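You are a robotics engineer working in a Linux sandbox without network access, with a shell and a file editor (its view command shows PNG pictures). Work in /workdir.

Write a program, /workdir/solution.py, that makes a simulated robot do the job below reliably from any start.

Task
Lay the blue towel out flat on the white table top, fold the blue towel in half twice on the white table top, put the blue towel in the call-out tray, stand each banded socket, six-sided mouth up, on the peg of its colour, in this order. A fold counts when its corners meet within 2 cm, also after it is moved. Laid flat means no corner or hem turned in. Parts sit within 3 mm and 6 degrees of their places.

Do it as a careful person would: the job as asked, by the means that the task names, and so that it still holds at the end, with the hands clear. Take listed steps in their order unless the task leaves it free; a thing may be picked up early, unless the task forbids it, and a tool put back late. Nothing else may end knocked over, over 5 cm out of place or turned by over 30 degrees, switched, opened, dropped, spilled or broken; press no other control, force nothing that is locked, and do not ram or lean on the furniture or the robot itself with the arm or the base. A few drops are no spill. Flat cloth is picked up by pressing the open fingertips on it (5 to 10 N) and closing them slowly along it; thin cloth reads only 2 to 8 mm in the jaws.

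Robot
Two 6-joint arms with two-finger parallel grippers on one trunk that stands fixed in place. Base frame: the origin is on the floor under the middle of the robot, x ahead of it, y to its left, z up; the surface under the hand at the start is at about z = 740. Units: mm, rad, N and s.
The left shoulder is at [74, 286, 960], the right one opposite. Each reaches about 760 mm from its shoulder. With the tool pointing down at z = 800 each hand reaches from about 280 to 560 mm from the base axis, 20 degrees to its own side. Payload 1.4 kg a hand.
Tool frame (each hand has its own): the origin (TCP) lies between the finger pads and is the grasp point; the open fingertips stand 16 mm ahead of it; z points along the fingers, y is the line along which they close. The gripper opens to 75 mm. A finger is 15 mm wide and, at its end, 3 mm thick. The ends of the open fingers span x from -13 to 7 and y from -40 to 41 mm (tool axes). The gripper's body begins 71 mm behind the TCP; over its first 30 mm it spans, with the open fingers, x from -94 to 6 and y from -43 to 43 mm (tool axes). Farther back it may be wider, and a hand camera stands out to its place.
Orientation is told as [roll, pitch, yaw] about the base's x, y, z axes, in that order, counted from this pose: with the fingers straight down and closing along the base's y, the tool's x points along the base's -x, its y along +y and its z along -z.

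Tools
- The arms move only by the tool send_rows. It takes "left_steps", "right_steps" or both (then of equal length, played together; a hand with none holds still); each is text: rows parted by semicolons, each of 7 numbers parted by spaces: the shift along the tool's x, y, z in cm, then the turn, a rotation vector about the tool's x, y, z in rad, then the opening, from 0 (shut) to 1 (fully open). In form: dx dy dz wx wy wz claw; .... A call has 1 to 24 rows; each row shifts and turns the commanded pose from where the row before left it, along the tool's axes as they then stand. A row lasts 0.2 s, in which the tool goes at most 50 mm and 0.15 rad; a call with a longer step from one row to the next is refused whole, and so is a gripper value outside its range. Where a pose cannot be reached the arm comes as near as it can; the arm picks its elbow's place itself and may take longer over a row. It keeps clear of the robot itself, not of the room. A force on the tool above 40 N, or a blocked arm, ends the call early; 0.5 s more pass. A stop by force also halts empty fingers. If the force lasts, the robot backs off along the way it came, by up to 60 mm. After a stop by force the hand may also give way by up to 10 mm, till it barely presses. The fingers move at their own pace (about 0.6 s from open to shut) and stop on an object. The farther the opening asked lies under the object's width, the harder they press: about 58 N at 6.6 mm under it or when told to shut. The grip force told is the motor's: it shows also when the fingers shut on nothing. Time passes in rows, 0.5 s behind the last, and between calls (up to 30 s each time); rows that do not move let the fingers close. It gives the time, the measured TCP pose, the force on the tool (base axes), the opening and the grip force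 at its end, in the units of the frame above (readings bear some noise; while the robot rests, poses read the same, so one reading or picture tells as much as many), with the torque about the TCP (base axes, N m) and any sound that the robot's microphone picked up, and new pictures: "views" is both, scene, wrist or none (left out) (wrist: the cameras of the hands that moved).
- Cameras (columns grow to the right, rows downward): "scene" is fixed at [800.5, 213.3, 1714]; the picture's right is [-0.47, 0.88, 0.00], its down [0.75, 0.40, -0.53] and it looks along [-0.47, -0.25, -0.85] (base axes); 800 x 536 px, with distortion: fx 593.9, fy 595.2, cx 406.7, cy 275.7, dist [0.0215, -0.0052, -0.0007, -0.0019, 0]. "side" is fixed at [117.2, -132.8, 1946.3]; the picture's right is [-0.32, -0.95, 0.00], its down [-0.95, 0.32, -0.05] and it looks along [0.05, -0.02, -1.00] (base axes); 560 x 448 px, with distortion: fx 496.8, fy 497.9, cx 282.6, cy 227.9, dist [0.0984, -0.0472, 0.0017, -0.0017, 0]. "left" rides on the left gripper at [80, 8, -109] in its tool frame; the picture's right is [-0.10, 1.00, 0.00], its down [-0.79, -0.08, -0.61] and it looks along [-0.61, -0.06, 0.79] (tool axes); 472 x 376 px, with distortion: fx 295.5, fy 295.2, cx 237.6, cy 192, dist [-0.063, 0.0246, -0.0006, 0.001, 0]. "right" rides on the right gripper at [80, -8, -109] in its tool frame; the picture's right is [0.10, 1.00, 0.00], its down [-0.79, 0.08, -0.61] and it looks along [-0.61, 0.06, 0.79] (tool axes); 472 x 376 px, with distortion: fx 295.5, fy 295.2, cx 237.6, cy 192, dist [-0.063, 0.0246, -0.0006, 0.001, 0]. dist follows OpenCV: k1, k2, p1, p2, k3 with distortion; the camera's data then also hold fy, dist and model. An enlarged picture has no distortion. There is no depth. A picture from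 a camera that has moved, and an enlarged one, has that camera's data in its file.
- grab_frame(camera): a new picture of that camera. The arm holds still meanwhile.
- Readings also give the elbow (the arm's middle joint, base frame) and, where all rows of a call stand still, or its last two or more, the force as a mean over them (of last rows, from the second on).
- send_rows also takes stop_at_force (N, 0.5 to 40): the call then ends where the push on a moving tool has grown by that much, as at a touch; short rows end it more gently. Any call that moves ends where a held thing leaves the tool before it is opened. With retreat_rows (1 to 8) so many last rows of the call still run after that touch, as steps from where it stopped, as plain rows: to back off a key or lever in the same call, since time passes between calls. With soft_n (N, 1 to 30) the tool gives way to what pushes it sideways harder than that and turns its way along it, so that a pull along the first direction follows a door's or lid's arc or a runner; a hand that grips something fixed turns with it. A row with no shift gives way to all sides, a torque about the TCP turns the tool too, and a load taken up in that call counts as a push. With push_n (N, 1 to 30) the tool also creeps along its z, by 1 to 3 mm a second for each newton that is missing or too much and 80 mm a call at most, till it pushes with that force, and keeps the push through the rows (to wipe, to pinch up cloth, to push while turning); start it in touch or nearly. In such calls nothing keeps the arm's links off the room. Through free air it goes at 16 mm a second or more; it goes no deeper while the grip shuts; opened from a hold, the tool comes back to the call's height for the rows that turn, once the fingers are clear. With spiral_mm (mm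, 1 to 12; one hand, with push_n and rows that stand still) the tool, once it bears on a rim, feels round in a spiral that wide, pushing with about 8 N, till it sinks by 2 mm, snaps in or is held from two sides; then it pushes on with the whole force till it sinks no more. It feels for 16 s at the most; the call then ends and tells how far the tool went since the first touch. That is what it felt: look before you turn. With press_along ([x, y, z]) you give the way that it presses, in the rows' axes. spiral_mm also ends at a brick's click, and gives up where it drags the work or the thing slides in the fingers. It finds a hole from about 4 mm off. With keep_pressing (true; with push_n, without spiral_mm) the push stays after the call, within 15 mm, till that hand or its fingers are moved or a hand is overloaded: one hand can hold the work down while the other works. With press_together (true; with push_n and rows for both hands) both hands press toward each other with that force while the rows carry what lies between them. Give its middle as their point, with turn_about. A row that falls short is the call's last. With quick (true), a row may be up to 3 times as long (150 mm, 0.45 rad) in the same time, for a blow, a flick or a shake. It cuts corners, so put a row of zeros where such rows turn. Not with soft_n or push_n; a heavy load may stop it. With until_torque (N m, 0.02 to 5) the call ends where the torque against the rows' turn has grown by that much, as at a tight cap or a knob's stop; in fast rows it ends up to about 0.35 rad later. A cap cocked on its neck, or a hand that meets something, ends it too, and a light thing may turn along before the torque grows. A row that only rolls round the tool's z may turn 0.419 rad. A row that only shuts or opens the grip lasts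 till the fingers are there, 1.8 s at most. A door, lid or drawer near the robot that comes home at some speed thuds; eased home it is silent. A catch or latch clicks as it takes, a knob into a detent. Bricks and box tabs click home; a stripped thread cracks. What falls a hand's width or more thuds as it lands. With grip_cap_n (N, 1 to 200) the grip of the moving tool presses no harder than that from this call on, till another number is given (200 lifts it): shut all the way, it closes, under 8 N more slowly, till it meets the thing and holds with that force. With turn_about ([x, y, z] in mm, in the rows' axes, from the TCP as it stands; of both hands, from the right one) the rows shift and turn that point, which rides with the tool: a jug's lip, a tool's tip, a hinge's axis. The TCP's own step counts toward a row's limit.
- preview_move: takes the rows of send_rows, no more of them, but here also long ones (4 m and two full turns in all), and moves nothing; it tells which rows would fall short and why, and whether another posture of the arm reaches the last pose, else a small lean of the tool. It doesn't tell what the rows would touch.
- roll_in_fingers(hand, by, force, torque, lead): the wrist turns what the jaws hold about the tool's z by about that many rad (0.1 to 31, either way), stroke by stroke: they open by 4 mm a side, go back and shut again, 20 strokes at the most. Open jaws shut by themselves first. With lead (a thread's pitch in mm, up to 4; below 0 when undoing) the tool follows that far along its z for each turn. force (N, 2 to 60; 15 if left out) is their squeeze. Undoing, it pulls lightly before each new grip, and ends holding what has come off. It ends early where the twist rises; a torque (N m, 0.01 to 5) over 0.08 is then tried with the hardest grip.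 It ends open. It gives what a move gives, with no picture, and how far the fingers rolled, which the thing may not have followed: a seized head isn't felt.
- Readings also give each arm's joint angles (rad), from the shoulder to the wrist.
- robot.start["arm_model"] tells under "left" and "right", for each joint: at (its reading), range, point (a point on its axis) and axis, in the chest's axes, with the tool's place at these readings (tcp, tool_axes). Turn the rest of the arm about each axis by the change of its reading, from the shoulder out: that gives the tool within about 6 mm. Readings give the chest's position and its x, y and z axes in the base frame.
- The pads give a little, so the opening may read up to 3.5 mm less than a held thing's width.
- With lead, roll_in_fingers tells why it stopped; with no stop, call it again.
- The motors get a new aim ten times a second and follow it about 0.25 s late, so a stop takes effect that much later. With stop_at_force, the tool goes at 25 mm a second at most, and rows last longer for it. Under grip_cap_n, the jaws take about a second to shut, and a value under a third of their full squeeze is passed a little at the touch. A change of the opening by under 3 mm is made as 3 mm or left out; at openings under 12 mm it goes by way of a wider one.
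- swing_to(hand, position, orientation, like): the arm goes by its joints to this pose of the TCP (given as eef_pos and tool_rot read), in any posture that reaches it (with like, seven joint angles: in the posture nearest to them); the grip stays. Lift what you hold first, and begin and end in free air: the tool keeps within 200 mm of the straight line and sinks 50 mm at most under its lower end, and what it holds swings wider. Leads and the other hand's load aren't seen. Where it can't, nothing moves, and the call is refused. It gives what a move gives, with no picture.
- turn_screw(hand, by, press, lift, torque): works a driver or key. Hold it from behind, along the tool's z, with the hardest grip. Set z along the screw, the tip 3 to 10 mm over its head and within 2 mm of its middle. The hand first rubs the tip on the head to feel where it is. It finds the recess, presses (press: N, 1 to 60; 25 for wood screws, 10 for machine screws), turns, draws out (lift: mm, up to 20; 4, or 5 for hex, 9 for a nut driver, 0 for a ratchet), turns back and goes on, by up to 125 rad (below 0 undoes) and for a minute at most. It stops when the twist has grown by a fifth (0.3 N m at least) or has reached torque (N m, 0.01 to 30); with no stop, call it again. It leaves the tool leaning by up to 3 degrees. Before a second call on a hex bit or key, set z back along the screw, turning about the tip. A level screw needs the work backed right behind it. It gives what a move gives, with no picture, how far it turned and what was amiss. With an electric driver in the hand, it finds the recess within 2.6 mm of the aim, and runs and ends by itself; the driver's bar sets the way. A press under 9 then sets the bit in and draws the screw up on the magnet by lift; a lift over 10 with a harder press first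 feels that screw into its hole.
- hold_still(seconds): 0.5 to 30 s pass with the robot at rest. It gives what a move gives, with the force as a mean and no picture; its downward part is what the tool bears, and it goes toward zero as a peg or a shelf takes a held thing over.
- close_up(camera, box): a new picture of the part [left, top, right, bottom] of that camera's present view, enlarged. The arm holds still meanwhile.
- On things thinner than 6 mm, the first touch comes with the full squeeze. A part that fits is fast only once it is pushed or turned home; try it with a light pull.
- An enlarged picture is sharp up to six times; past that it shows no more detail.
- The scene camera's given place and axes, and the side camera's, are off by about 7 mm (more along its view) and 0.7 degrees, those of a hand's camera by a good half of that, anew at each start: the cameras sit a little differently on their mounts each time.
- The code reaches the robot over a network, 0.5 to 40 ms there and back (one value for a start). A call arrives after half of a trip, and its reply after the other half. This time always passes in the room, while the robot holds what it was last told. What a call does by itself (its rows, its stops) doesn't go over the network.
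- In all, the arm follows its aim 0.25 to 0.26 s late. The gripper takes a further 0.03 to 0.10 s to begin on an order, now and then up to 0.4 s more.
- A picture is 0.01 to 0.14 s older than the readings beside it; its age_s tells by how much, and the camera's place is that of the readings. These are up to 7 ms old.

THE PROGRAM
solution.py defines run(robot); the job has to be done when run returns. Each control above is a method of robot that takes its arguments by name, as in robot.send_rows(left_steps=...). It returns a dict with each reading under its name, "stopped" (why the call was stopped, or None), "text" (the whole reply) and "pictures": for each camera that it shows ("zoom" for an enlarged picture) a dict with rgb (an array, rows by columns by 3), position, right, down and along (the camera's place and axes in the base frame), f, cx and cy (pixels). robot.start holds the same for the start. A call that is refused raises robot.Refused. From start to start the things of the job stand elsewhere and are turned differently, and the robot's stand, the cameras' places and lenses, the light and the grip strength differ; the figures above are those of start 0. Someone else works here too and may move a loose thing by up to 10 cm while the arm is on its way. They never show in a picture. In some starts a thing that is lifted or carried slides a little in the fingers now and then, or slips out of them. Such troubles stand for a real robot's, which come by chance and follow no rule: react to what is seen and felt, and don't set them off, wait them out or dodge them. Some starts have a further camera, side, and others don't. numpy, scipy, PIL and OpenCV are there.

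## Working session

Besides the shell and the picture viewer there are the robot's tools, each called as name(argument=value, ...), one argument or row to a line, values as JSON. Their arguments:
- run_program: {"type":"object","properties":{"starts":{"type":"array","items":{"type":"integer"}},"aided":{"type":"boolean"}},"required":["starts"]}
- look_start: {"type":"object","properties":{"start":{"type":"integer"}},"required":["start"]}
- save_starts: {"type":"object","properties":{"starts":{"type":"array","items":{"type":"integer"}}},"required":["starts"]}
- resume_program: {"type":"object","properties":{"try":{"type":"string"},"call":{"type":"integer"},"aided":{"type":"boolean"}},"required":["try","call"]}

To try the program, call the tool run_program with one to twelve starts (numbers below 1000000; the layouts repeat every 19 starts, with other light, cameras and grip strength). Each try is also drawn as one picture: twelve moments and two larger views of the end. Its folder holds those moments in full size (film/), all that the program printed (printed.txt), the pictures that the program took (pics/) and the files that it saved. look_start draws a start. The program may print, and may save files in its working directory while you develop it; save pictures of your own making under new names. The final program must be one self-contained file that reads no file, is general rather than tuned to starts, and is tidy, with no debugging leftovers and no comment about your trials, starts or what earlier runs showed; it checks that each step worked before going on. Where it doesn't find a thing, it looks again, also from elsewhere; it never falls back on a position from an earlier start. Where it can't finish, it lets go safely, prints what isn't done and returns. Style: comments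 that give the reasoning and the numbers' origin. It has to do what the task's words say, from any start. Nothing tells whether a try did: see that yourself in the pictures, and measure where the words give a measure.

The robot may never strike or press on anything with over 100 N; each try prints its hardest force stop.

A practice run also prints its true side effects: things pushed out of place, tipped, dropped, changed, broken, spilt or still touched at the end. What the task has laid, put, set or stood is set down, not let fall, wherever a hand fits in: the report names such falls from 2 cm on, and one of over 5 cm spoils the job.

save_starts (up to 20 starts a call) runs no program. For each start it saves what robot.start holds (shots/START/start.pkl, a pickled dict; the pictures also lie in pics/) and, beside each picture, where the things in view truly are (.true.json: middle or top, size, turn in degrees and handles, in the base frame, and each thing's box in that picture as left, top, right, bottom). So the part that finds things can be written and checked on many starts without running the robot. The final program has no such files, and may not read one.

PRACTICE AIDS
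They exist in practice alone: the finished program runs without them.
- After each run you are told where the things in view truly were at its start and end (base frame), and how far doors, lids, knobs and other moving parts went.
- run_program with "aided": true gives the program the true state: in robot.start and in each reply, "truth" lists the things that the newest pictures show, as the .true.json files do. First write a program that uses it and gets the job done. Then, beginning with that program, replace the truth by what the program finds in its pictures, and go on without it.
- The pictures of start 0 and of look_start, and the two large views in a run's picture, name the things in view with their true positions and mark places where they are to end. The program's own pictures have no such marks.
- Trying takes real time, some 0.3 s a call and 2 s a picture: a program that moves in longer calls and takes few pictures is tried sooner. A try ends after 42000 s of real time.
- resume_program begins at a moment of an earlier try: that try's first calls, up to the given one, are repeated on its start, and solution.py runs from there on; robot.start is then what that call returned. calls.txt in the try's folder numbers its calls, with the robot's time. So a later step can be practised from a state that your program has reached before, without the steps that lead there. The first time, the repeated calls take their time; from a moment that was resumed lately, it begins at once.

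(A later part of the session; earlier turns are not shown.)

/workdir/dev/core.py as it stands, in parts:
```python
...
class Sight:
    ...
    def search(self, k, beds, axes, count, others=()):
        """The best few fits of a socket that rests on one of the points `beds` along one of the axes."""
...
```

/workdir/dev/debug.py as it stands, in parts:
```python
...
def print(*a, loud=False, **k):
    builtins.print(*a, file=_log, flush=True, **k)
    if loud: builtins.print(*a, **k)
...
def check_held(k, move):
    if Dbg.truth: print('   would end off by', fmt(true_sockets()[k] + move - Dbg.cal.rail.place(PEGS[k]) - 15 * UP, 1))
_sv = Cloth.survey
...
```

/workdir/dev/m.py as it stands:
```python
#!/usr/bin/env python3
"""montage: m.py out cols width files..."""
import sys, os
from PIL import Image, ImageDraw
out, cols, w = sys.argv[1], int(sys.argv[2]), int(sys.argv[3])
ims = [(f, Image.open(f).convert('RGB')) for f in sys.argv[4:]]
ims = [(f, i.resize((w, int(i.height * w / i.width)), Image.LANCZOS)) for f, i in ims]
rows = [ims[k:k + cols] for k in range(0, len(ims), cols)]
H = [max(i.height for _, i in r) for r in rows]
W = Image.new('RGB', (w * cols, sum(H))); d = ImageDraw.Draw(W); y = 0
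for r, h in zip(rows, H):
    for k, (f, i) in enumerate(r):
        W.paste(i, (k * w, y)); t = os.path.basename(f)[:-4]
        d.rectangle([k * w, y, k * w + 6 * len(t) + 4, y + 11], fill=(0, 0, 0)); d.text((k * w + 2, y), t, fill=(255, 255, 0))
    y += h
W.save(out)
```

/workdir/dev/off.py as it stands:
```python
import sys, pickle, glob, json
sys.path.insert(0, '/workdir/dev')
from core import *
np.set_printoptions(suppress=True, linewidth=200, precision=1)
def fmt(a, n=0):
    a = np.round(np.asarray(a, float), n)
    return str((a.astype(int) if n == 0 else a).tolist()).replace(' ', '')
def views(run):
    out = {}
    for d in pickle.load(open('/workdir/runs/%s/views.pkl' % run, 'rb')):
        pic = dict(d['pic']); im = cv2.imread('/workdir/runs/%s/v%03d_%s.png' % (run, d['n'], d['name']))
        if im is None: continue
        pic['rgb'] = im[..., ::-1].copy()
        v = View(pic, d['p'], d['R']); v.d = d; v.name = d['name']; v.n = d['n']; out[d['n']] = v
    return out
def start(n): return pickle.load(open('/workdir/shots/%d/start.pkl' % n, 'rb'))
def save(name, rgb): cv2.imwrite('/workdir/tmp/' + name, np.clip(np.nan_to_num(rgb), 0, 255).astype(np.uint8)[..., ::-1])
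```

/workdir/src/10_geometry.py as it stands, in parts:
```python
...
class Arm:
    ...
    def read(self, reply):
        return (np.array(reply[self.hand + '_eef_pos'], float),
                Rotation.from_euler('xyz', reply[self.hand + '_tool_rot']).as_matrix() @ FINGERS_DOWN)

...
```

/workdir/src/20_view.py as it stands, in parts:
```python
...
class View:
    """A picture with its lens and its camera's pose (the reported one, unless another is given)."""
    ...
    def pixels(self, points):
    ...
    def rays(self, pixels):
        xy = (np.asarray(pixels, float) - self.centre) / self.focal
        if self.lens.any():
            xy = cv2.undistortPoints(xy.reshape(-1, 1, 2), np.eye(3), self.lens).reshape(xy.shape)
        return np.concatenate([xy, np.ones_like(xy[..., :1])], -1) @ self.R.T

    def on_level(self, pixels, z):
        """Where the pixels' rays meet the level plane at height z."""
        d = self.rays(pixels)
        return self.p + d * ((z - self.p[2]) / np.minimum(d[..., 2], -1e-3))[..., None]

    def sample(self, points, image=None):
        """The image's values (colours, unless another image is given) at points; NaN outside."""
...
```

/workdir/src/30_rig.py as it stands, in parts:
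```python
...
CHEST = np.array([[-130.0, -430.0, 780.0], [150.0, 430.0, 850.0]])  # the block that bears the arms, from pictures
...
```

View /workdir/tmp/a.png

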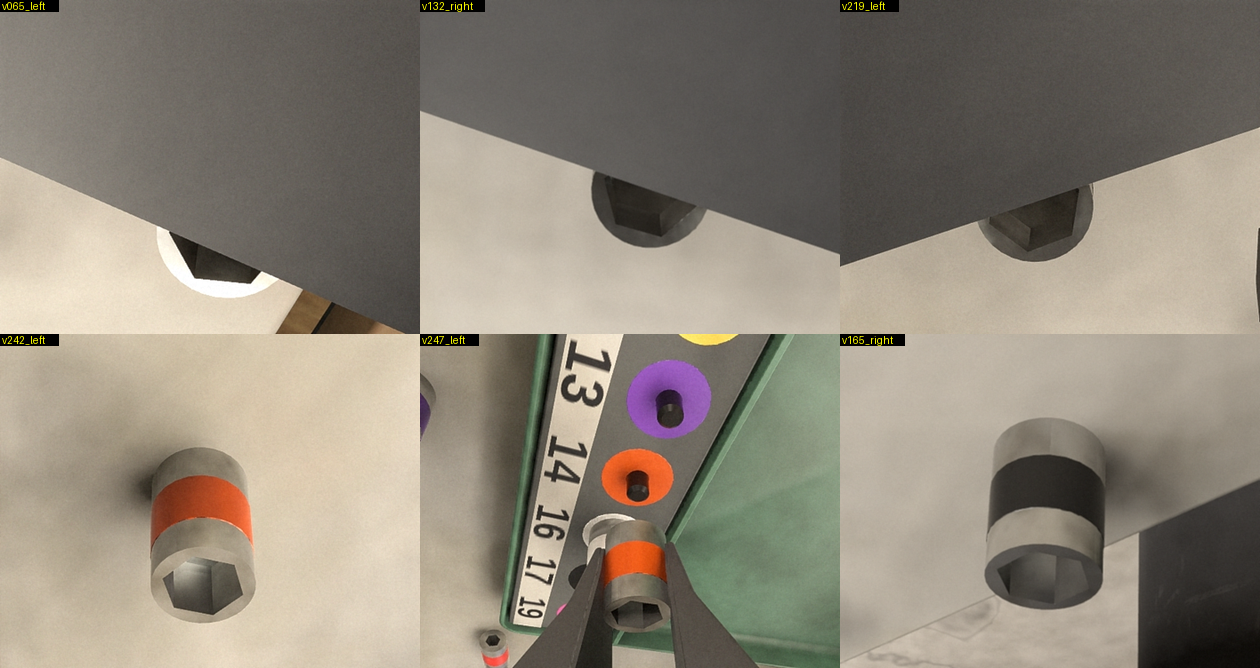

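```bash
cd /workdir/dev && cat > t33.py <<'EOF'
from off import *
V=views('062_start1')
for n,(a,b) in {65:((0,157),(385,333)),132:((0,111),(420,253)),219:((0,266),(420,127))}.items():
    v=V[n]; s=v.size[0]/420; d=v.rays(np.array([a,b],float)*s)
    for z in (850,870,890): print(n,fmt(v.p),z,fmt(v.on_level(np.array([a,b],float)*s,z)),end=' | ')
    print()
S=[v for v in V.values() if v.name=='scene']; print([(v.n,v.size.tolist()) for v in S[:3]], S[-1].n)
v=S[-1]; im=cv2.resize(v.rgb,None,fx=3,fy=3,interpolation=cv2.INTER_CUBIC)
C=CHEST
for y in (C[0,1],C[1,1]):
  for z in (780,850):
    for x in (-130,150): cv2.circle(im,tuple(int(t*3+1) for t in v.pixels(np.array([x,y,z],float))),4,(255,0,0),-1)
for z in (780,850): cv2.polylines(im,[(v.pixels(np.linspace([150,-430,z],[150,430,z],20))*3+1).astype(np.int32)],False,(255,0,0),1)
uv=v.pixels(np.array([[0,0,850.]]))[0]*3
save('a.png',im[max(int(uv[1])-420,0):int(uv[1])+420,max(int(uv[0])-700,0):int(uv[0])+800])
EOF
python3 t33.py
```

```text
65 [134,235,930] 850 [[176,230,850],[178,271,850]] | 65 [134,235,930] 870 [[166,231,870],[167,262,870]] | 65 [134,235,930] 890 [[155,233,890],[156,253,890]] | 
132 [138,-30,943] 850 [[165,-44,850],[166,5,850]] | 132 [138,-30,943] 870 [[160,-41,870],[160,-3,870]] | 132 [138,-30,943] 890 [[154,-38,890],[154,-10,890]] | 
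219 [139,19,951] 850 [[167,-22,850],[169,29,850]] | 219 [139,19,951] 870 [[162,-14,870],[163,27,870]] | 219 [139,19,951] 890 [[156,-6,890],[157,25,890]] | 
[(2, [800, 536]), (3, [800, 538]), (33, [800, 538])] 435
```

View /workdir/tmp/a.png

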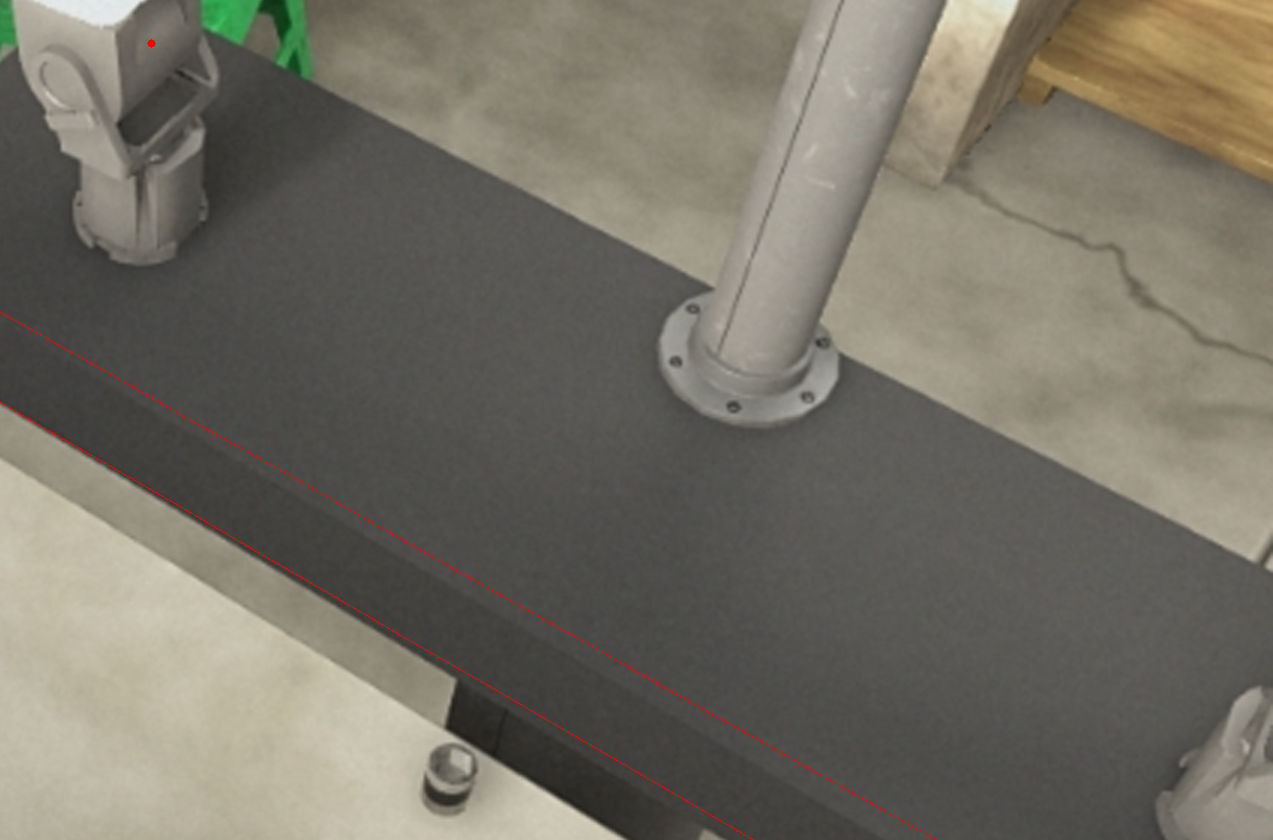

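```bash
cd /workdir/dev && cat > t33.py <<'EOF'
from off import *
def prof(v, P): 
    return np.nanmedian(np.log(10+v.sample(P).mean(-1)),0)
ys=np.r_[-420:-360:5, -200:200:5, 360:420:5].astype(float)
xs=np.arange(120,220,.5); side=[]; top=[]; bot=[]; 
for n in list(range(19))+list(range(100,119)):
    s=start(n)['pictures']
    if 'side' in s:
        v=View(s['side']); g=np.diff(ndimage.gaussian_filter1d(prof(v,np.stack(np.broadcast_arrays(xs,ys[:,None],855.),-1)),2)); side.append(xs[np.abs(g).argmax()])
print('side x', np.median(side), np.percentile(side,[20,80]), len(side))
X=np.median(side); zs=np.arange(760,900,.5); G=[]
for n in list(range(19))+list(range(100,119)):
    v=View(start(n)['pictures']['scene']); g=np.diff(ndimage.gaussian_filter1d(prof(v,np.stack(np.broadcast_arrays(X,ys[:,None],zs),-1)),2))
    b=np.abs(g[:140]).argmax(); bot.append(zs[b]); top.append(zs[b+40+g[b+40:].argmax()])
print('bottom', np.median(bot), np.percentile(bot,[20,80]), 'top', np.median(top), np.percentile(top,[20,80]))
e=[]
for n in list(range(19))+list(range(100,119)):
    s=start(n)['pictures']
    if 'side' in s:
        v=View(s['side']); yy=np.arange(350,520,.5); r=[]
        for w in (1,-1):
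            g=np.diff(ndimage.gaussian_filter1d(prof(v,np.stack(np.broadcast_arrays(np.arange(110,160,3.)[:,None],w*yy,855.),-1)),2)); r.append(yy[np.abs(np.nan_to_num(g)).argmax()])
        e.append(r)
print('ends', np.median(e,0))
EOF
python3 t33.py 2>&1 | grep -v Warn; grep -n "CHEST\|chest_gap" ../src/*.py | cut -c1-190
```

```text
  return np.nanmedian(np.log(10+v.sample(P).mean(-1)),0)
side x 167.25 [163.  185.5] 38
bottom 795.75 [784.1 811.1] top 863.0 [847.3 877.3]
ends [424.5 432. ]
../src/30_rig.py:16:CHEST = np.array([[-130.0, -430.0, 780.0], [150.0, 430.0, 850.0]])  # the block that bears the arms, from pictures
../src/30_rig.py:23:def chest_gap(points):
../src/30_rig.py:24:    return np.linalg.norm(np.maximum(np.maximum(CHEST[0] - points, points - CHEST[1]), 0), axis=-1)
../src/30_rig.py:78:        gap = min(chest_gap(np.vstack([points, tip])).min() - 5, (points[:, 2] - self.ground(points)).min(), mast, shoulder)
../src/45_table.py:50:        passing = origin + side * np.clip((CHEST[0, 1] - y) / side[:, 1:2], 0, TOWEL_DIAGONAL)
../src/45_table.py:51:        fits = one_side & (beside > 45) & (edge.depth(corners).min(0) > 30) & (passing[:, 0] > CHEST[1, 0] + 15)
../src/72_sockets.py:204:        hidden = chest_gap(np.linspace(camera, tip, 20)).min() < 12
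../src/72_sockets.py:242:        free = (np.minimum(shop.edge.depth(spots), shop.gap(spots, k) + 14) > berth) & (spots[:, 0] > CHEST[1, 0] + 55)
../src/80_job.py:51:        return in_bay | (self.gap(points) > 20) & (self.edge.depth(points) > 8) & (chest_gap(at_height(points, 800)) > 25)
../src/80_job.py:56:        return (side < TOWEL_DIAGONAL + 30) & (self.edge.depth(points) > 15) & (self.edge.depth(points) < 620) & (points[..., 0] > CHEST[1, 0] + 20)
```

```bash
cd /workdir && grep -v "^  #\|^tray\|  hex\|   true\|  rail\|  over\|   err $" runs/062_start10/log.txt | cut -c1-125 | sed -n 1,150p | awk '{printf "%s%s", $0, (NR%1?" ":"\n")}' | sed "s/axis //; s/rival/r/; s/moved //; s/would end off by/off/; s/[(',)]\+ \?/ /g" 
```

```text
calibrated at 34
sockets 6 red 0.71 blu 0.70 gre 0.53 yel 0.41 pur 0.55 ora 0.57 whi 0.67 bla 0.53 pin 0.60
inspect orange 0.69 r 0.29 [4.4 -3.3 -0.4] [0.02 -0.01 1.0]
DROPPED orange
inspect red 0.01 r 0.03 [-0.6 0.1 -0.5] [-0.0 -0.0 1.0]
sockets 6 red 0.60 blu 0.70 gre 0.52 yel 0.40 pur 0.54 ora 0.63 whi 0.68 bla 0.53 pin 0.60
PLAN pink  left  [-0.22 0.6]  [493 -89 773]  [-1.63 0.6] 
inspect pink 0.66 r 0.11 [4.0 -4.2 0.6] [0.01 -0.01 1.0]
held 0.56 1 [2.6 -4.7 1.3] [-0.03 -0.02 1.0]
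   off [-0.5 0.7 0.4]
pressed [-5.5 1.9 12.8] {}
held 0.55 1 [-0.3 0.3 0.3] [-0.01 -0.02 1.0]
inspect pink 0.63 r 0.11 [5.3 -2.4 3.1] [0.04 -0.04 1.0]
sockets 6 pin 0.50
   err ora [-6 3 5] t90
PLAN pink  right  [0.54 0.1]  [493 -89 773]  [1.05 0.1] 
inspect pink 0.65 r 0.33 [0.2 0.9 -2.3] [-0.0 0.0 1.0]
held 0.50 1 [-0.2 0.3 -0.4] [-0.01 -0.01 1.0]
   off [-0.1 -1.7 1.4]
pressed [0.4 0.3 -1.8] {}
PLAN black None
sockets 6 bla 0.53
   err ora [-6 3 5] t90
PLAN black None
sockets 6 bla 0.53
   err ora [-6 3 5] t90
PLAN black None
sockets 6 bla 0.53
   err ora [-6 3 5] t90
PLAN black None
sockets 6 bla 0.53
   err ora [-6 3 5] t90
PLAN black None
sockets 6 bla 0.54
   err ora [-6 3 5] t90
PLAN black None
sockets 6 bla 0.53
   err ora [-6 3 5] t90
PLAN white  right  [0.71 0.3]  [543 -40 773]  [0.49 0.3] 
inspect white 0.65 r 0.12 [-1.9 2.6 0.1] [0.0 0.0 1.0]
held 0.49 1 [0.0 0.5 -0.4] [0.01 -0.01 1.0]
   off [0.6 -1.4 1.4]
pressed [0.4 0.4 -2.4] {}
PLAN orange  right  [-1.15 0.5]  [568 -15 773]  [0.81 0.5] 
inspect orange 0.11 r 0.06 [1.3 -1.8 2.7] [-0.02 -0.02 1.0]
sockets 6 ora 0.31_
   err ora [-2 0 -1] t90
inspect orange 0.42 r 0.20 [0.4 1.6 -0.8] [0.33 0.94 0.02]
PLAN orange  right  [1.23 0.85]  [387 -94 755]  [1.86 -0.7] 
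inspect orange 0.24 r 0.22 [1.7 -2.0 -2.3] [-0.33 -0.9 0.29]
sockets 6 ora 0.30_
   err ora [-1 0 0] t90
inspect orange 0.35 r 0.20 [-0.4 2.1 -1.4] [0.36 0.93 -0.01]
PLAN orange  right  [1.2 0.8]  [387 -94 756]  [1.86 -0.7] 
inspect orange 0.16 r 0.30 [1.1 2.1 2.8] [-0.23 -0.93 0.3]
sockets 20 ora 0.29_
   err ora [60 39 0] t90
inspect orange 0.34 r 0.39 [-11.7 -12.0 2.5] [0.48 0.84 -0.24]
sockets 20 
   err ora MISSING t90
PLAN purple  left  [-0.3 0.6]  [594 9 773]  [-0.5 0.6] 
inspect purple 0.56 r 0.30 [-1.6 -0.4 -0.2] [0.01 -0.01 1.0]
SLIP purple [567 103 808]
sockets 20 
   err pur MISSING t90 ora MISSING t90
PLAN yellow  right  [0.49 0.7]  [619 34 773]  [0.39 0.7] 
inspect yellow 0.62 r 0.37 [-2.4 3.6 0.2] [0.01 0.0 1.0]
held 0.39 1 [1.2 1.1 -0.9] [0.02 0.01 1.0]
   off [0.1 -1.4 1.1]
pressed [1.2 0.5 -3.3] {}
PLAN green  left  [-0.5 0.8]  [644 58 773]  [-0.99 0.8] 
inspect green 0.62 r 0.16 [-1.3 -0.9 0.9] [0.01 -0.01 1.0]
held 0.50 1 [3.0 2.0 1.9] [0.01 -0.02 1.0]
inspect green 0.61 r 0.18 [4.1 0.6 1.5] [0.0 -0.0 1.0]
sockets 6 gre 0.54
   err pur MISSING t90 ora MISSING t90
PLAN green  left  [0.0 0.8]  [644 58 773]  [-0.84 0.8] 
inspect green 0.59 r 0.22 [-0.8 -0.9 0.9] [0.0 0.0 1.0]
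held 0.43 1 [5.0 -1.5 1.0] [0.04 -0.04 1.0]
   off [0.8 -0.4 0.9]
pressed [6.6 -3.0 8.6] {}
held 0.46 1 [0.6 -0.9 -0.0] [0.01 -0.04 1.0]
inspect green 0.63 r 0.18 [0.5 1.0 2.0] [-0.0 0.0 1.0]
sockets 6 gre 0.51
   err pur MISSING t90 ora MISSING t90
PLAN green  left  [-0.53 0.8]  [644 58 773]  [-0.39 0.8] 
inspect green 0.02 r 0.08 [-0.1 0.1 0.2] [-0.0 0.0 1.0]
sockets 6 gre 0.55
   err pur MISSING t90 ora MISSING t90
PLAN green  left  [-0.08 0.7]  [644 58 773]  [-0.39 0.7] 
inspect green 0.61 r 0.16 [-1.2 1.7 1.6] [-0.0 0.0 1.0]
held 0.44 1 [2.5 2.1 1.3] [0.04 -0.04 1.0]
   off [0.1 -1.1 -0.6]
pressed [5.6 -2.0 5.4] {}
held 0.49 1 [1.7 -0.8 -1.1] [0.12 -0.07 0.99]
   off [0.8 -0.5 1.3]
pressed [2.3 -1.2 5.4] {}
pressed [5.3 -2.6 -1.0] { spiral_mm : 4}
PLAN blue  left  [-0.82 0.8]  [669 83 773]  [-0.79 0.8] 
inspect blue 0.64 r 0.30 [-2.3 4.0 0.8] [0.01 -0.0 1.0]
held 0.53 1 [4.5 1.6 2.3] [0.04 -0.01 1.0]
inspect blue 0.63 r 0.16 [6.1 -0.8 1.6] [0.0 -0.0 1.0]
sockets 6 blu 0.65
   err pur MISSING t90 ora MISSING t90
PLAN blue  left  [-0.26 0.8]  [669 83 773]  [-0.79 0.8] 
inspect blue 0.66 r 0.16 [-0.1 -2.4 1.0] [0.01 0.0 1.0]
held 0.51 1 [4.0 2.1 1.2] [0.03 -0.01 1.0]
inspect blue 0.65 r 0.22 [3.6 0.6 2.0] [0.0 0.0 1.0]
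sockets 6 blu 0.67
   err pur MISSING t90 ora MISSING t90
pegs scene 0.68/0.6 0.57/0.3 0.61/0.3 0.49/0.6
pegs side 0.49/0.5 0.48/0.6 0.56/0.4 0.42/0.8
RES left [ red  blue  purple  orange  black ] [0 2 3 0 1 4 0 6 1]
RES red [-283 -116 -18] 0
RES blue [-30 110 -18] 0
RES purple [-746 869 -763] 90
RES orange [-70 -42 -5] 90
RES black [200 245 -18] 0
RES end t761 cpu 274
```

```bash
cd /workdir && grep -B6 -A3 "^SLIP" runs/062_start*/log.txt runs/060_start*/log.txt | grep -v "hex\|true\|tray" | cut -c10-170 | sed 's/.log.txt//' | head -60
```

```text
start10-  #275 t488 r4 l [554,150,781] F[0,-1,2] o42.9 g0 
start10-  #276 t489 r3 l [553,148,753] F[-2,1,8] o42.9 g0 
start10-  #277 t490 r3 l [554,146,753] F[-2,0,4] o18.3 g56 
start10-  #278 t492 r11 l [567,103,808] F[-3,1,0] o0.0 g41 stopped in row 6 (left hand): the held thing left the tool; the commanded pose is now the meas
start10:SLIP purple [567,103,808]
start10-  #279 t493 r2 l [567,103,807] F[2,-1,0] o39.0 g0 
start10-  #280 t495 r6 l [546,112,851] F[4,-2,-1] o39.0 g0 
start10-  #281 t500 r20 l [52,557,951] F[0,-3,-2] o75.0 g0 

start3-  #213 t360 r5 l [575,146,778] F[1,1,1] o42.0 g0 
start3-  #214 t361 r3 l [577,146,750] F[-3,0,2] o42.0 g0 
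start3-  #215 t362 r3 l [577,146,750] F[0,0,1] o16.8 g57 
start3-  #216 t364 r9 l [588,115,809] F[0,-1,1] o0.0 g44 stopped in row 5 (left hand): the held thing left the tool; the commanded pose is now the measur
start3:SLIP yellow [588,115,809]
start3-  #217 t365 r2 l [588,114,809] F[0,0,0] o38.1 g0 
start3-  #218 t367 r5 l [570,125,851] F[5,-3,0] o38.1 g0 
start3-  #219 t372 r21 l [55,560,949] F[0,0,0] o75.0 g0 

start3-  #257 t446 r4 l [598,184,772] F[4,0,1] o54.1 g0 
start3-  #258 t447 r3 l [601,182,744] F[-8,2,0] o54.1 g0 
start3-  #259 t448 r3 l [601,183,744] F[1,0,0] o29.2 g57 
start3-  #260 t450 r22 l [564,147,802] F[0,0,0] o0.0 g39 stopped in row 6 (left hand): the held thing left the tool; the commanded pose is now the measur
start3:SLIP yellow [564,147,802]
start3-  #261 t452 r2 l [563,147,803] F[-1,0,0] o50.0 g0 
start3-  #262 t453 r4 l [557,158,847] F[0,-1,-2] o50.0 g0 
start3-  #263 t458 r23 l [53,560,946] F[1,1,0] o75.0 g0 

start1-inspect orange 0.63 rival 0.22 moved [-3.0,3.2,-2.4] axis [0.01,0.01,1.0]
start1-  #170 t468 r3 r [228,-206,785] F[-2,-1,1] o45.1 g0 
start1-  #171 t469 r4 r [226,-204,749] F[0,0,1] o45.1 g0 
start1-  #172 t471 r3 r [226,-205,750] F[-1,0,1] o19.4 g52 
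start1-  #173 t474 r16 r [310,-50,809] F[1,0,1] o0.0 g39 stopped in row 11 (right hand): the held thing left the tool; the commanded pose is now the meas
start1:SLIP orange [310,-50,809]
start1-  #174 t475 r3 r [309,-51,809] F[0,-1,-1] o27.0 g0 
start1-  #175 t476 r4 r [309,-51,854] F[1,1,-1] o27.0 g0 
start1-  #176 t482 r24 r [76,-550,945] F[1,5,-2] o75.1 g0 

start10-inspect purple 0.56 rival 0.15 moved [-1.2,-0.6,-1.2] axis [0.02,-0.01,1.0]
start10-  #137 t436 r3 l [559,144,780] F[0,0,0] o42.9 g0 
start10-  #138 t437 r3 l [557,145,753] F[5,0,-2] o42.9 g0 
start10-  #139 t438 r3 l [557,145,752] F[1,0,0] o18.3 g56 
start10-  #140 t440 r11 l [566,119,810] F[-2,1,1] o0.0 g43 stopped in row 5 (left hand): the held thing left the tool; the commanded pose is now the meas
start10:SLIP purple [566,119,810]
start10-  #141 t442 r3 l [566,118,809] F[-2,1,0] o24.9 g0 
start10-  #142 t443 r4 l [565,119,853] F[1,1,-2] o24.9 g0 
start10-  #143 t447 r20 l [53,561,949] F[1,-6,-2] o74.7 g0 
```

```bash
cd /workdir && grep -A12 "^held 0.56 1 \[2.6\|^held 0.43 1 \[5.0" runs/062_start10/log.txt | cut -c1-110; grep -c "rail 0.[01]" runs/062_start*/log.txt
```

```text
held 0.56 1 [2.6,-4.7,1.3] [-0.03,-0.02,1.0]
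   would end off by [-0.5,0.7,0.4]
  #70 t158 r1 l [494,-105,806] F[1,-1,2] o25.8 g56 
  #71 t159 r2 l [485,-95,785] F[-9,6,2] o25.8 g56 
  over [-6.4,2.3,13.4]
  #72 t161 r10 l [485,-96,785] F[-3,1,6] o25.8 g56 
pressed [-5.5,1.9,12.8] {}
   true [-8.3,4.0,10.0] t3 #72
  #73 t163 r4 l [486,-83,795] F[11,-7,-2] o25.8 g56 
  rail 0.14 [3.2,4.5,-3.2]
tray scene 0.99 0.69 [0.2,-0.1,0.3] 0.002
tray side 0.93 0.62 [-0.4,-0.1,-0.6] 0.002
  #77 t166 r8 l [441,-154,814] F[-5,6,-1] o25.8 g56 
--
held 0.43 1 [5.0,-1.5,1.0] [0.04,-0.04,1.0]
   would end off by [0.8,-0.4,0.9]
  #358 t633 r1 l [652,45,801] F[-3,0,1] o15.9 g56 
  #359 t634 r1 l [654,44,793] F[4,-1,0] o15.9 g56 
  over [0.7,-0.1,17.2]
  #360 t637 r10 l [660,41,785] F[-5,2,6] o15.9 g56 
pressed [6.6,-3.0,8.6] {}
   true [7.7,-0.1,10.0] t1 #360
  #361 t638 r4 l [639,55,796] F[-1,0,-2] o15.9 g56 
  rail 0.19 [-5.0,-5.4,-2.5]
tray scene 0.84 0.57 [0.4,-0.1,0.4] 0.005
tray side 0.81 0.61 [-0.1,-0.3,-0.0] 0.006
  #365 t641 r6 l [551,92,813] F[1,0,-2] o15.9 g56 
runs/062_start1/log.txt:0
runs/062_start10/log.txt:5
runs/062_start16/log.txt:0
runs/062_start3/log.txt:7
runs/062_start4/log.txt:0
runs/062_start5/log.txt:0
```

```bash
cd /workdir && for s in 3 5 4 16; do echo == $s; grep "^PLAN.*773\|would\|  over\|^pressed\|rail 0.[01]" runs/062_start$s/log.txt | sed "s/^PLAN \([a-z]\{3\}\)[a-z]* ('\(.\).*', '\[\(.*\)\]')/\n\1 \2 \3/; s/   would end off by/ off/; s/pressed/P/; s/ {}//; s/  rail \(....\).*/ NORAIL/" | tr -d '\n' | sed 's/\([a-z]\{3\} [lr] \)/\n\1/g' | cut -c1-200; echo; done
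```

```text
== 3

pin l 0.32,0.6 off [0.5,-1.0,1.6]  over [-3.2,2.4,15.0]P [-0.4,0.3,-3.5]
bla l -1.56,0.5 off [-2.8,13.9,-6.7]  over [0.7,-0.2,19.9]P [-0.8,-2.8,8.5] off [1.2,-1.0,1.3]  over [-2.2,0.9,15.6]P [-2.0,-1.1,-3.6]
whi l -1.35,0.5 off [1.0,-1.9,0.4]  over [-1.7,1.2,13.5]P [-1.9,-2.1,-3.3]
ora l -1.29,0.5 NORAIL
ora r 0.69,0.4 off [-1.6,-0.0,1.2]  over [1.5,0.7,19.8]P [1.6,-1.1,-2.5]
pur r 0.86,0.6 off [-1.0,1.4,0.8]  over [0.8,0.6,19.2]P [4.8,3.4,8.3] off [-3.4,-1.8,2.2]  over [0.1,-0.1,19.7]P [2.9,1.2,-4.5]
yel l -0.73,0.5 NORAIL
yel l -0.73,0.5 NORAIL
yel l -0.73,0.5
gre l -0.38,0.6 off [-1.0,0.8,1.1]  over [2.1,-1.1,20.2]P [1.2,-2.6,4.7] off [-2.0,0.8,1.9]  over [0.1,-0.3,17.6]P [0.5,-2.2,-5.4]
blu l -0.93,0.7 NORAIL
blu l -0.93,0.7 NORAIL
blu l -0.93,0.7 NORAIL
blu l -0.93,0.7 NORAIL

== 5

pin l -0.96,0.6 off [1.2,-0.4,0.8]  over [-1.1,1.7,15.2]P [-0.6,-0.6,-1.2]
bla r 0.52,0.1 off [0.3,-0.5,0.3]  over [0.3,0.1,17.0]P [0.1,-0.2,-0.9]
whi r 0.55,0.2 off [-0.9,-0.9,1.3]  over [0.6,0.4,17.7]P [0.7,0.9,-1.5]
ora r 0.72,0.7 off [-4.5,-7.5,3.7]  over [0.9,-0.1,17.9]P [5.3,3.9,-2.7]
yel r 0.31,0.6 off [-0.7,-0.9,1.8]  over [1.4,-0.0,19.5]P [2.3,-0.3,-2.8]
gre l -0.78,0.8 off [-0.8,0.3,1.1]  over [0.5,0.0,16.1]P [0.3,-2.1,-2.6]
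blu l -0.73,0.8 off [-0.7,0.5,-0.4]  over [0.6,-0.8,18.6]P [0.5,-1.5,-2.8]
red l -0.68,0.85 off [2.2,0.2,0.2]  over [-0.1,0.1,17.0]P [0.9,-1.6,6.7] off [2.2,0.4,0.1]  over [-0.4,0.4,17.1]P [1.5,-3.0,-3.7]
pur r 0.74,0.5 off [-0.6,-2.5,1.7]  over [0.2,0.1,16.3]P [1.3,0.1,-2.3]

== 4

pin l -1.25,-0.3 off [0.0,0.2,1.1]  over [-0.6,0.1,16.6]P [0.5,1.6,-1.8]
bla l -1.28,0.1 off [0.5,-0.2,1.1]  over [-0.1,-0.1,17.2]P [0.2,-1.4,2.8]
whi l 1.23,-0.0 off [0.1,0.0,0.8]  over [-0.7,-0.5,17.3]P [0.3,-0.9,-0.9]
ora l 1.19,-0.0 off [-2.0,-1.4,4.4]  over [0.6,-0.3,16.5]P [-0.1,-1.0,5.3] off [1.2,-2.4,2.9]  over [-0.3,0.2,16.3]P [-0.8,-0.4,6.2]P [-9.4,2.9,5.8] {'spiral_mm': 4} off [-1.1,-4.0,5.8]  over [0.3,-0.
pur l 1.0,-0.0 off [1.2,0.5,1.0]  over [0.2,0.6,17.1]P [0.0,-0.1,-0.8]
yel l 0.95,-0.0 off [0.4,0.6,-0.1]  over [0.3,0.4,17.3]P [0.3,-0.3,-0.6]
gre l 1.05,-0.0 off [0.5,1.1,1.0]  over [0.1,-0.1,17.4]P [0.2,-0.3,-1.0]
blu l 0.69,-0.2 off [1.1,0.7,0.9]  over [0.1,0.1,17.9]P [-0.5,-0.4,-1.0]
red l 0.92,-0.0 off [0.6,1.2,0.5]  over [0.8,1.2,17.7]P [-0.2,0.5,-1.2]
ora l 1.04,-0.0 off [0.8,-1.6,2.6]  over [0.1,-0.2,16.6]P [0.3,0.8,1.0]

== 16

pin r 1.58,-0.1 off [0.5,-0.6,2.9]  over [0.0,0.4,19.0]P [0.2,1.2,-1.8]
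bla r 1.35,-0.0 off [-0.6,0.5,0.6]  over [-0.5,-0.3,17.2]P [0.2,0.1,0.1]
whi r 1.26,-0.2 off [-0.6,-1.0,1.4]  over [0.1,0.1,18.4]P [0.2,1.3,-2.4]
ora l -1.48,-0.3 off [0.7,1.5,3.4]  over [0.3,-0.3,15.8]P [0.4,0.7,2.0]
pur l -1.26,-0.3 off [-1.2,0.4,-0.8]  over [0.0,-0.1,16.4]P [0.9,0.7,4.5] off [0.0,-0.1,-0.7]  over [-0.3,0.0,17.2]P [0.5,2.0,4.1]P [0.4,1.1,4.3] {'spiral_mm': 4} off [0.7,-1.0,-1.0]  over [0.4,-0.1,1
yel l -1.03,-0.0 off [-1.7,0.4,1.5]  over [-0.3,-0.0,16.7]P [-0.6,0.5,8.2] off [-0.5,-0.0,0.5]  over [-0.2,-0.4,17.1]P [0.7,-0.0,-2.3]
gre l -1.09,-0.3 off [0.0,-0.8,-0.2]  over [0.1,0.6,17.6]P [0.6,1.0,5.2] off [-0.3,0.2,1.8]  over [-0.3,0.5,17.3]P [0.8,1.4,2.4]
blu l -0.99,-0.0 off [1.3,-0.3,-0.8]  over [-0.7,-0.1,16.6]P [-0.1,0.5,-0.4]
red l -0.73,0.2 off [1.0,-0.4,0.3]  over [-0.1,-0.3,17.4]P [-0.2,0.1,4.0] off [0.2,0.8,0.5]  over [-0.3,0.1,17.0]P [-0.1,0.7,-1.4]
```

```bash
cd /workdir/runs/062_start10 && ls v35[5-9]* v36[0-4]* && python3 ../../dev/m.py ../../tmp/a.png 2 600 v357_left.png v362_left.png v363_scene.png v364_side.png
```

```text
v357_left.png
v362_left.png
v363_scene.png
v364_side.png
```

View /workdir/tmp/a.png

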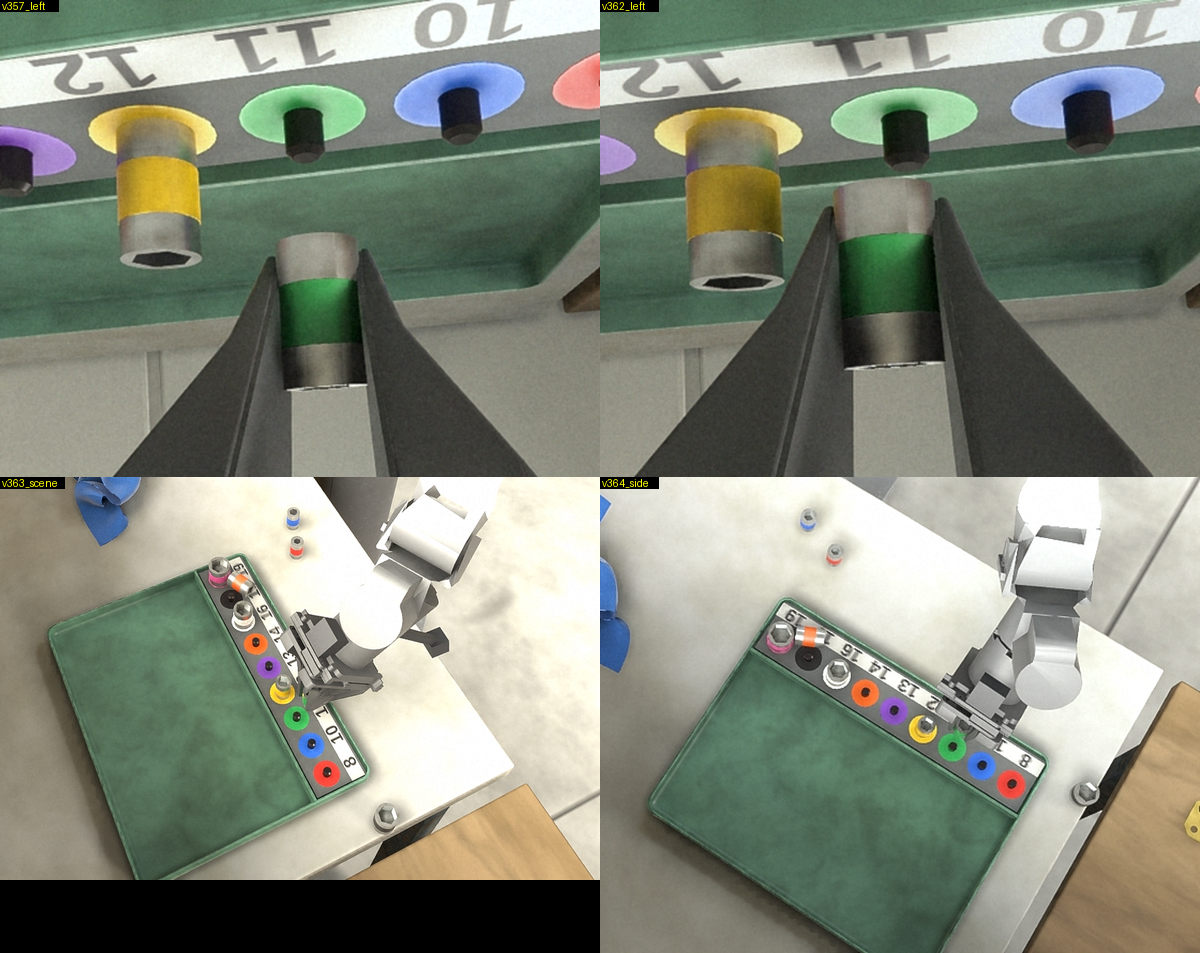

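```bash
cd /workdir && python3 - <<'EOF'
import re, collections, glob, numpy as np
W=collections.defaultdict(list); rows=[]
for f in sorted(glob.glob('runs/062_start*/log.txt')):
    L=open(f).read().split('\n'); col=None
    for i,l in enumerate(L):
        m=re.match(r"PLAN (\w+) \('(\w)\w+', '\[(.*?),(.*?)\]'",l)
        if m: col,lean=m[1],m[4]
        if l.startswith('pressed'):
            W[col].append(float(re.search(r' o([\d.]+)',L[i-1])[1]))
            z=float(re.search(r',([-\d.]+)\]',l)[1]); t=L[i+1].split()
            rows.append((z,f[14:16].strip('/'),col[:3],lean,re.search(r'F\S+',L[i-1])[0],t[1],t[2],'sp' if 'spiral' in l else ''))
print({k:(round(np.median(v),2),len(v)) for k,v in W.items()})
for r in sorted(rows):
    if r[0]>-0.5: print(*r)
print([ (r[0],r[5]) for r in sorted(rows) if r[0]<=-0.5 and abs(float(r[5][1:-1].split(',')[2]))>1])
EOF
sed -n '/^def rail_outline/,/^def /p' src/40_rail.py | head -30
```

```text
{'white': (np.float64(21.9), 6), 'orange': (np.float64(19.45), 10), 'purple': (np.float64(18.2), 10), 'yellow': (np.float64(16.95), 6), 'green': (np.float64(16.1), 11), 'blue': (np.float64(16.15), 4), 'red': (np.float64(16.0), 6), 'pink': (np.float64(25.8), 7), 'black': (np.float64(23.3), 5)}
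-0.4 16 blu -0.0 F[-1,0,4] [1.0,-0.3,0.0] t0 
-0.1 1 red -0.0 F[2,-1,6] [1.0,0.6,0.0] t0 
0.1 16 bla -0.0 F[0,1,6] [-0.0,-0.7,1.0] t5 
1.0 4 ora -0.0 F[2,0,2] [1.0,0.1,4.0] t1 
2.0 16 ora -0.3 F[-1,2,8] [1.0,1.1,6.0] t1 
2.1 1 ora 0.3 F[-1,0,10] [-0.9,7.1,10.0] t0 
2.4 16 gre -0.3 F[0,-1,10] [1.0,0.8,5.0] t1 
2.6 4 ora -0.0 F[0,1,17] [-2.0,-4.9,10.0] t4 
2.7 16 pur -0.3 F[-4,4,2] [1.0,1.0,3.0] t4 sp
2.8 4 bla 0.1 F[-3,1,0] [1.0,-0.7,4.0] t0 
3.8 1 ora 0.3 F[-2,1,6] [-0.9,5.1,10.0] t0 
4.0 16 red 0.2 F[-3,1,2] [1.0,0.6,5.0] t1 
4.1 16 pur -0.3 F[-1,0,12] [1.0,1.0,5.0] t1 
4.3 16 pur -0.3 F[0,2,11] [0.0,0.0,5.0] t2 sp
4.5 16 pur -0.3 F[0,0,6] [1.0,1.0,5.0] t1 
4.7 3 gre 0.6 F[-2,1,7] [0.7,-0.0,8.0] t0 
5.2 16 gre -0.3 F[-1,0,7] [1.0,0.8,5.0] t1 
5.3 4 ora -0.0 F[-2,1,6] [-2.0,-2.9,10.0] t1 
5.4 10 gre 0.7 F[-2,0,10] [0.7,-1.0,8.0] t1 
5.4 10 gre 0.7 F[-6,3,8] [1.7,-1.0,0.0] t1 
5.8 4 ora -0.0 F[3,0,12] [-8.0,-0.9,10.0] t3 sp
6.2 4 ora -0.0 F[-2,1,11] [-0.0,-2.9,10.0] t1 
6.7 5 red 0.85 F[1,1,8] [3.1,0.3,9.0] t1 
8.2 16 yel -0.0 F[-2,1,7] [-2.0,0.9,10.0] t0 
8.3 3 pur 0.6 F[-3,-3,6] [4.4,4.6,10.0] t1 
8.5 16 pur -0.3 F[0,-3,15] [2.0,-2.0,10.0] t4 
8.5 3 bla 0.5 F[-2,2,6] [2.8,9.1,10.0] t0 
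8.6 10 gre 0.8 F[-5,2,6] [7.7,-0.1,10.0] t1 
12.8 10 pin 0.6 F[-3,1,6] [-8.3,4.0,10.0] t3 
[(-2.7, '[0.2,-1.6,3.0]'), (-1.8, '[1.0,0.4,3.0]')]
def rail_outline():
    """Points on the discs' rims and the strip's edge, their normals and the colour step across them."""
    ring = np.array([toward(a) for a in np.linspace(0, 2 * np.pi, 28, endpoint=False)])
    along = np.arange(-150, 151, 6.0)
    points = [peg + DISC_RADIUS * ring for peg in PEGS] + [np.c_[0 * along + STRIP_NEAR, along, 0 * along]]
    normals = [ring] * 9 + [np.tile([-1.0, 0, 0], (len(along), 1))]
    steps = [np.tile(unit(RAIL_GREY - c), (len(ring), 1)) for c in DISC_RGB] + [np.tile(unit([1, 1, 1]), (len(along), 1))]
    return np.vstack(points), np.vstack(normals), np.vstack(steps)


def peak_of(curves, steps):
```

```bash
cd /workdir && f() { grep -v "^  #\|^tray\|  hex\|  rail\|  over\|   err $\|^pressed\|would" runs/062_start$1/log.txt | grep -A$3 -m1 "$2" | cut -c1-125 | sed "s/axis //; s/rival/r/; s/moved //; s/[(',)]\+ \?/ /g"; }; f 5 "inspect purple\|PLAN purple" 26; echo; f 3 "^SLIP" 50
```

```text
PLAN purple None
sockets 6 pur 0.68
   err blu [0 2 0] t90
PLAN purple None
sockets 6 pur 0.68
   err blu [0 2 0] t90
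PLAN purple None
sockets 6 pur 0.68
   err blu [0 2 0] t90
PLAN purple None
sockets 6 pur 0.68
   err blu [0 2 0] t90
PLAN purple None
sockets 6 pur 0.68
   err blu [0 2 0] t90
PLAN purple None
sockets 6 pur 0.68
   err blu [0 2 0] t90
PLAN yellow  right  [0.64 0.6]  [613 -25 773]  [0.31 0.6] 
inspect yellow 0.63 r 0.27 [-1.2 1.3 -0.1] [0.01 -0.0 1.0]
   true [1.2 -1.8 0.2] t0 #171
held 0.32 1 [1.2 1.3 -1.1] [0.04 0.01 1.0]
   true [0.6 -0.2 0.0] t0 #179
PLAN green  left  [-0.26 0.8]  [637 0 773]  [-0.78 0.8] 
inspect green 0.54 r 0.29 [-1.5 2.2 -2.3] [0.01 -0.01 1.0]
   true [1.6 -2.2 2.3] t0 #184
held 0.40 1 [1.5 -1.6 -0.5] [0.02 -0.05 1.0]

SLIP yellow [588 115 809]
sockets 6 yel 0.38_
   err yel [-1 -1 1] t90
inspect yellow 0.08 r 0.10 [18.4 16.9 -0.1] [0.6 0.8 -0.03]
   true [-16.9 -15.9 -0.5] t90 #229
sockets 16 yel 0.30_
   err yel [-2 0 0] t90
inspect yellow 0.49 r 0.31 [-1.3 0.5 -1.0] [0.63 0.78 -0.0]
   true [3.2 -0.2 0.6] t90 #254
PLAN yellow  left  [5.6 0.3]  [377 -47 749]  [3.54 -0.0] 
inspect yellow 0.58 r 0.30 [2.5 2.8 0.4] [0.61 0.79 0.02]
   true [0.7 -3.0 0.2] t90 #256
SLIP yellow [564 147 802]
sockets 19 yel 0.37_
   err yel [-1 -139 19] t90
inspect yellow 0.05 r 0.13 [-1.0 -0.4 -0.1] [0.24 0.97 0.02]
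   true [1.9 139.2 -18.7] t90 #297
sockets 20 yel 0.29_
   err yel [0 -136 18] t90
PLAN green  left  [-0.73 0.6]  [631 74 773]  [-0.38 0.6] 
inspect green 0.54 r 0.14 [-1.4 1.9 -1.0] [-0.01 0.01 1.0]
   true [0.8 -2.1 1.0] t0 #334
held 0.38 1 [3.2 -1.7 -1.8] [0.03 -0.02 1.0]
   true [0.7 -0.0 8.0] t0 #342
held 0.38 1 [0.3 -0.2 -0.1] [0.04 -0.03 1.0]
   true [0.8 -1.0 0.0] t0 #347
PLAN blue  left  [-0.67 0.7]  [656 99 773]  [-0.93 0.7] 
inspect blue 0.76 r 0.24 [-0.5 -1.4 0.4] [-0.0 0.01 1.0]
   true [1.4 1.4 -0.5] t0 #351
held 0.41 1 [1.0 -0.8 -0.6] [0.02 0.0 1.0]
inspect blue 0.72 r 0.17 [2.8 -0.6 -0.9] [-0.01 -0.01 1.0]
   true [2.2 -0.6 0.9] t0 #365
sockets 6 blu 0.51
   err yel [0 -136 18] t90
PLAN blue  left  [-0.59 0.7]  [656 99 773]  [-0.93 0.7] 
inspect blue 0.73 r 0.22 [-0.8 3.3 -1.7] [-0.0 -0.0 1.0]
   true [1.3 -2.3 1.7] t0 #376
held 0.43 1 [0.6 -0.5 -1.0] [0.04 -0.02 1.0]
inspect blue 0.63 r 0.33 [2.7 1.8 -1.8] [0.01 -0.01 1.0]
   true [2.3 -4.0 1.8] t0 #390
sockets 6 blu 0.56
   err yel [1 -138 18] t90
PLAN blue  left  [-0.03 0.7]  [656 99 773]  [-0.93 0.7] 
inspect blue 0.59 r 0.23 [-1.7 4.9 -2.4] [-0.01 -0.01 1.0]
   true [2.8 -4.3 2.4] t0 #401
held 0.45 1 [0.7 -0.7 -1.0] [0.01 -0.0 1.0]
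inspect blue 0.73 r 0.23 [2.2 -1.4 -0.6] [-0.01 -0.0 1.0]
   true [1.5 -0.1 0.6] t0 #415
sockets 6 blu 0.50
   err yel [1 -138 18] t90
PLAN blue  left  [0.27 0.7]  [656 99 773]  [-0.93 0.7] 
```

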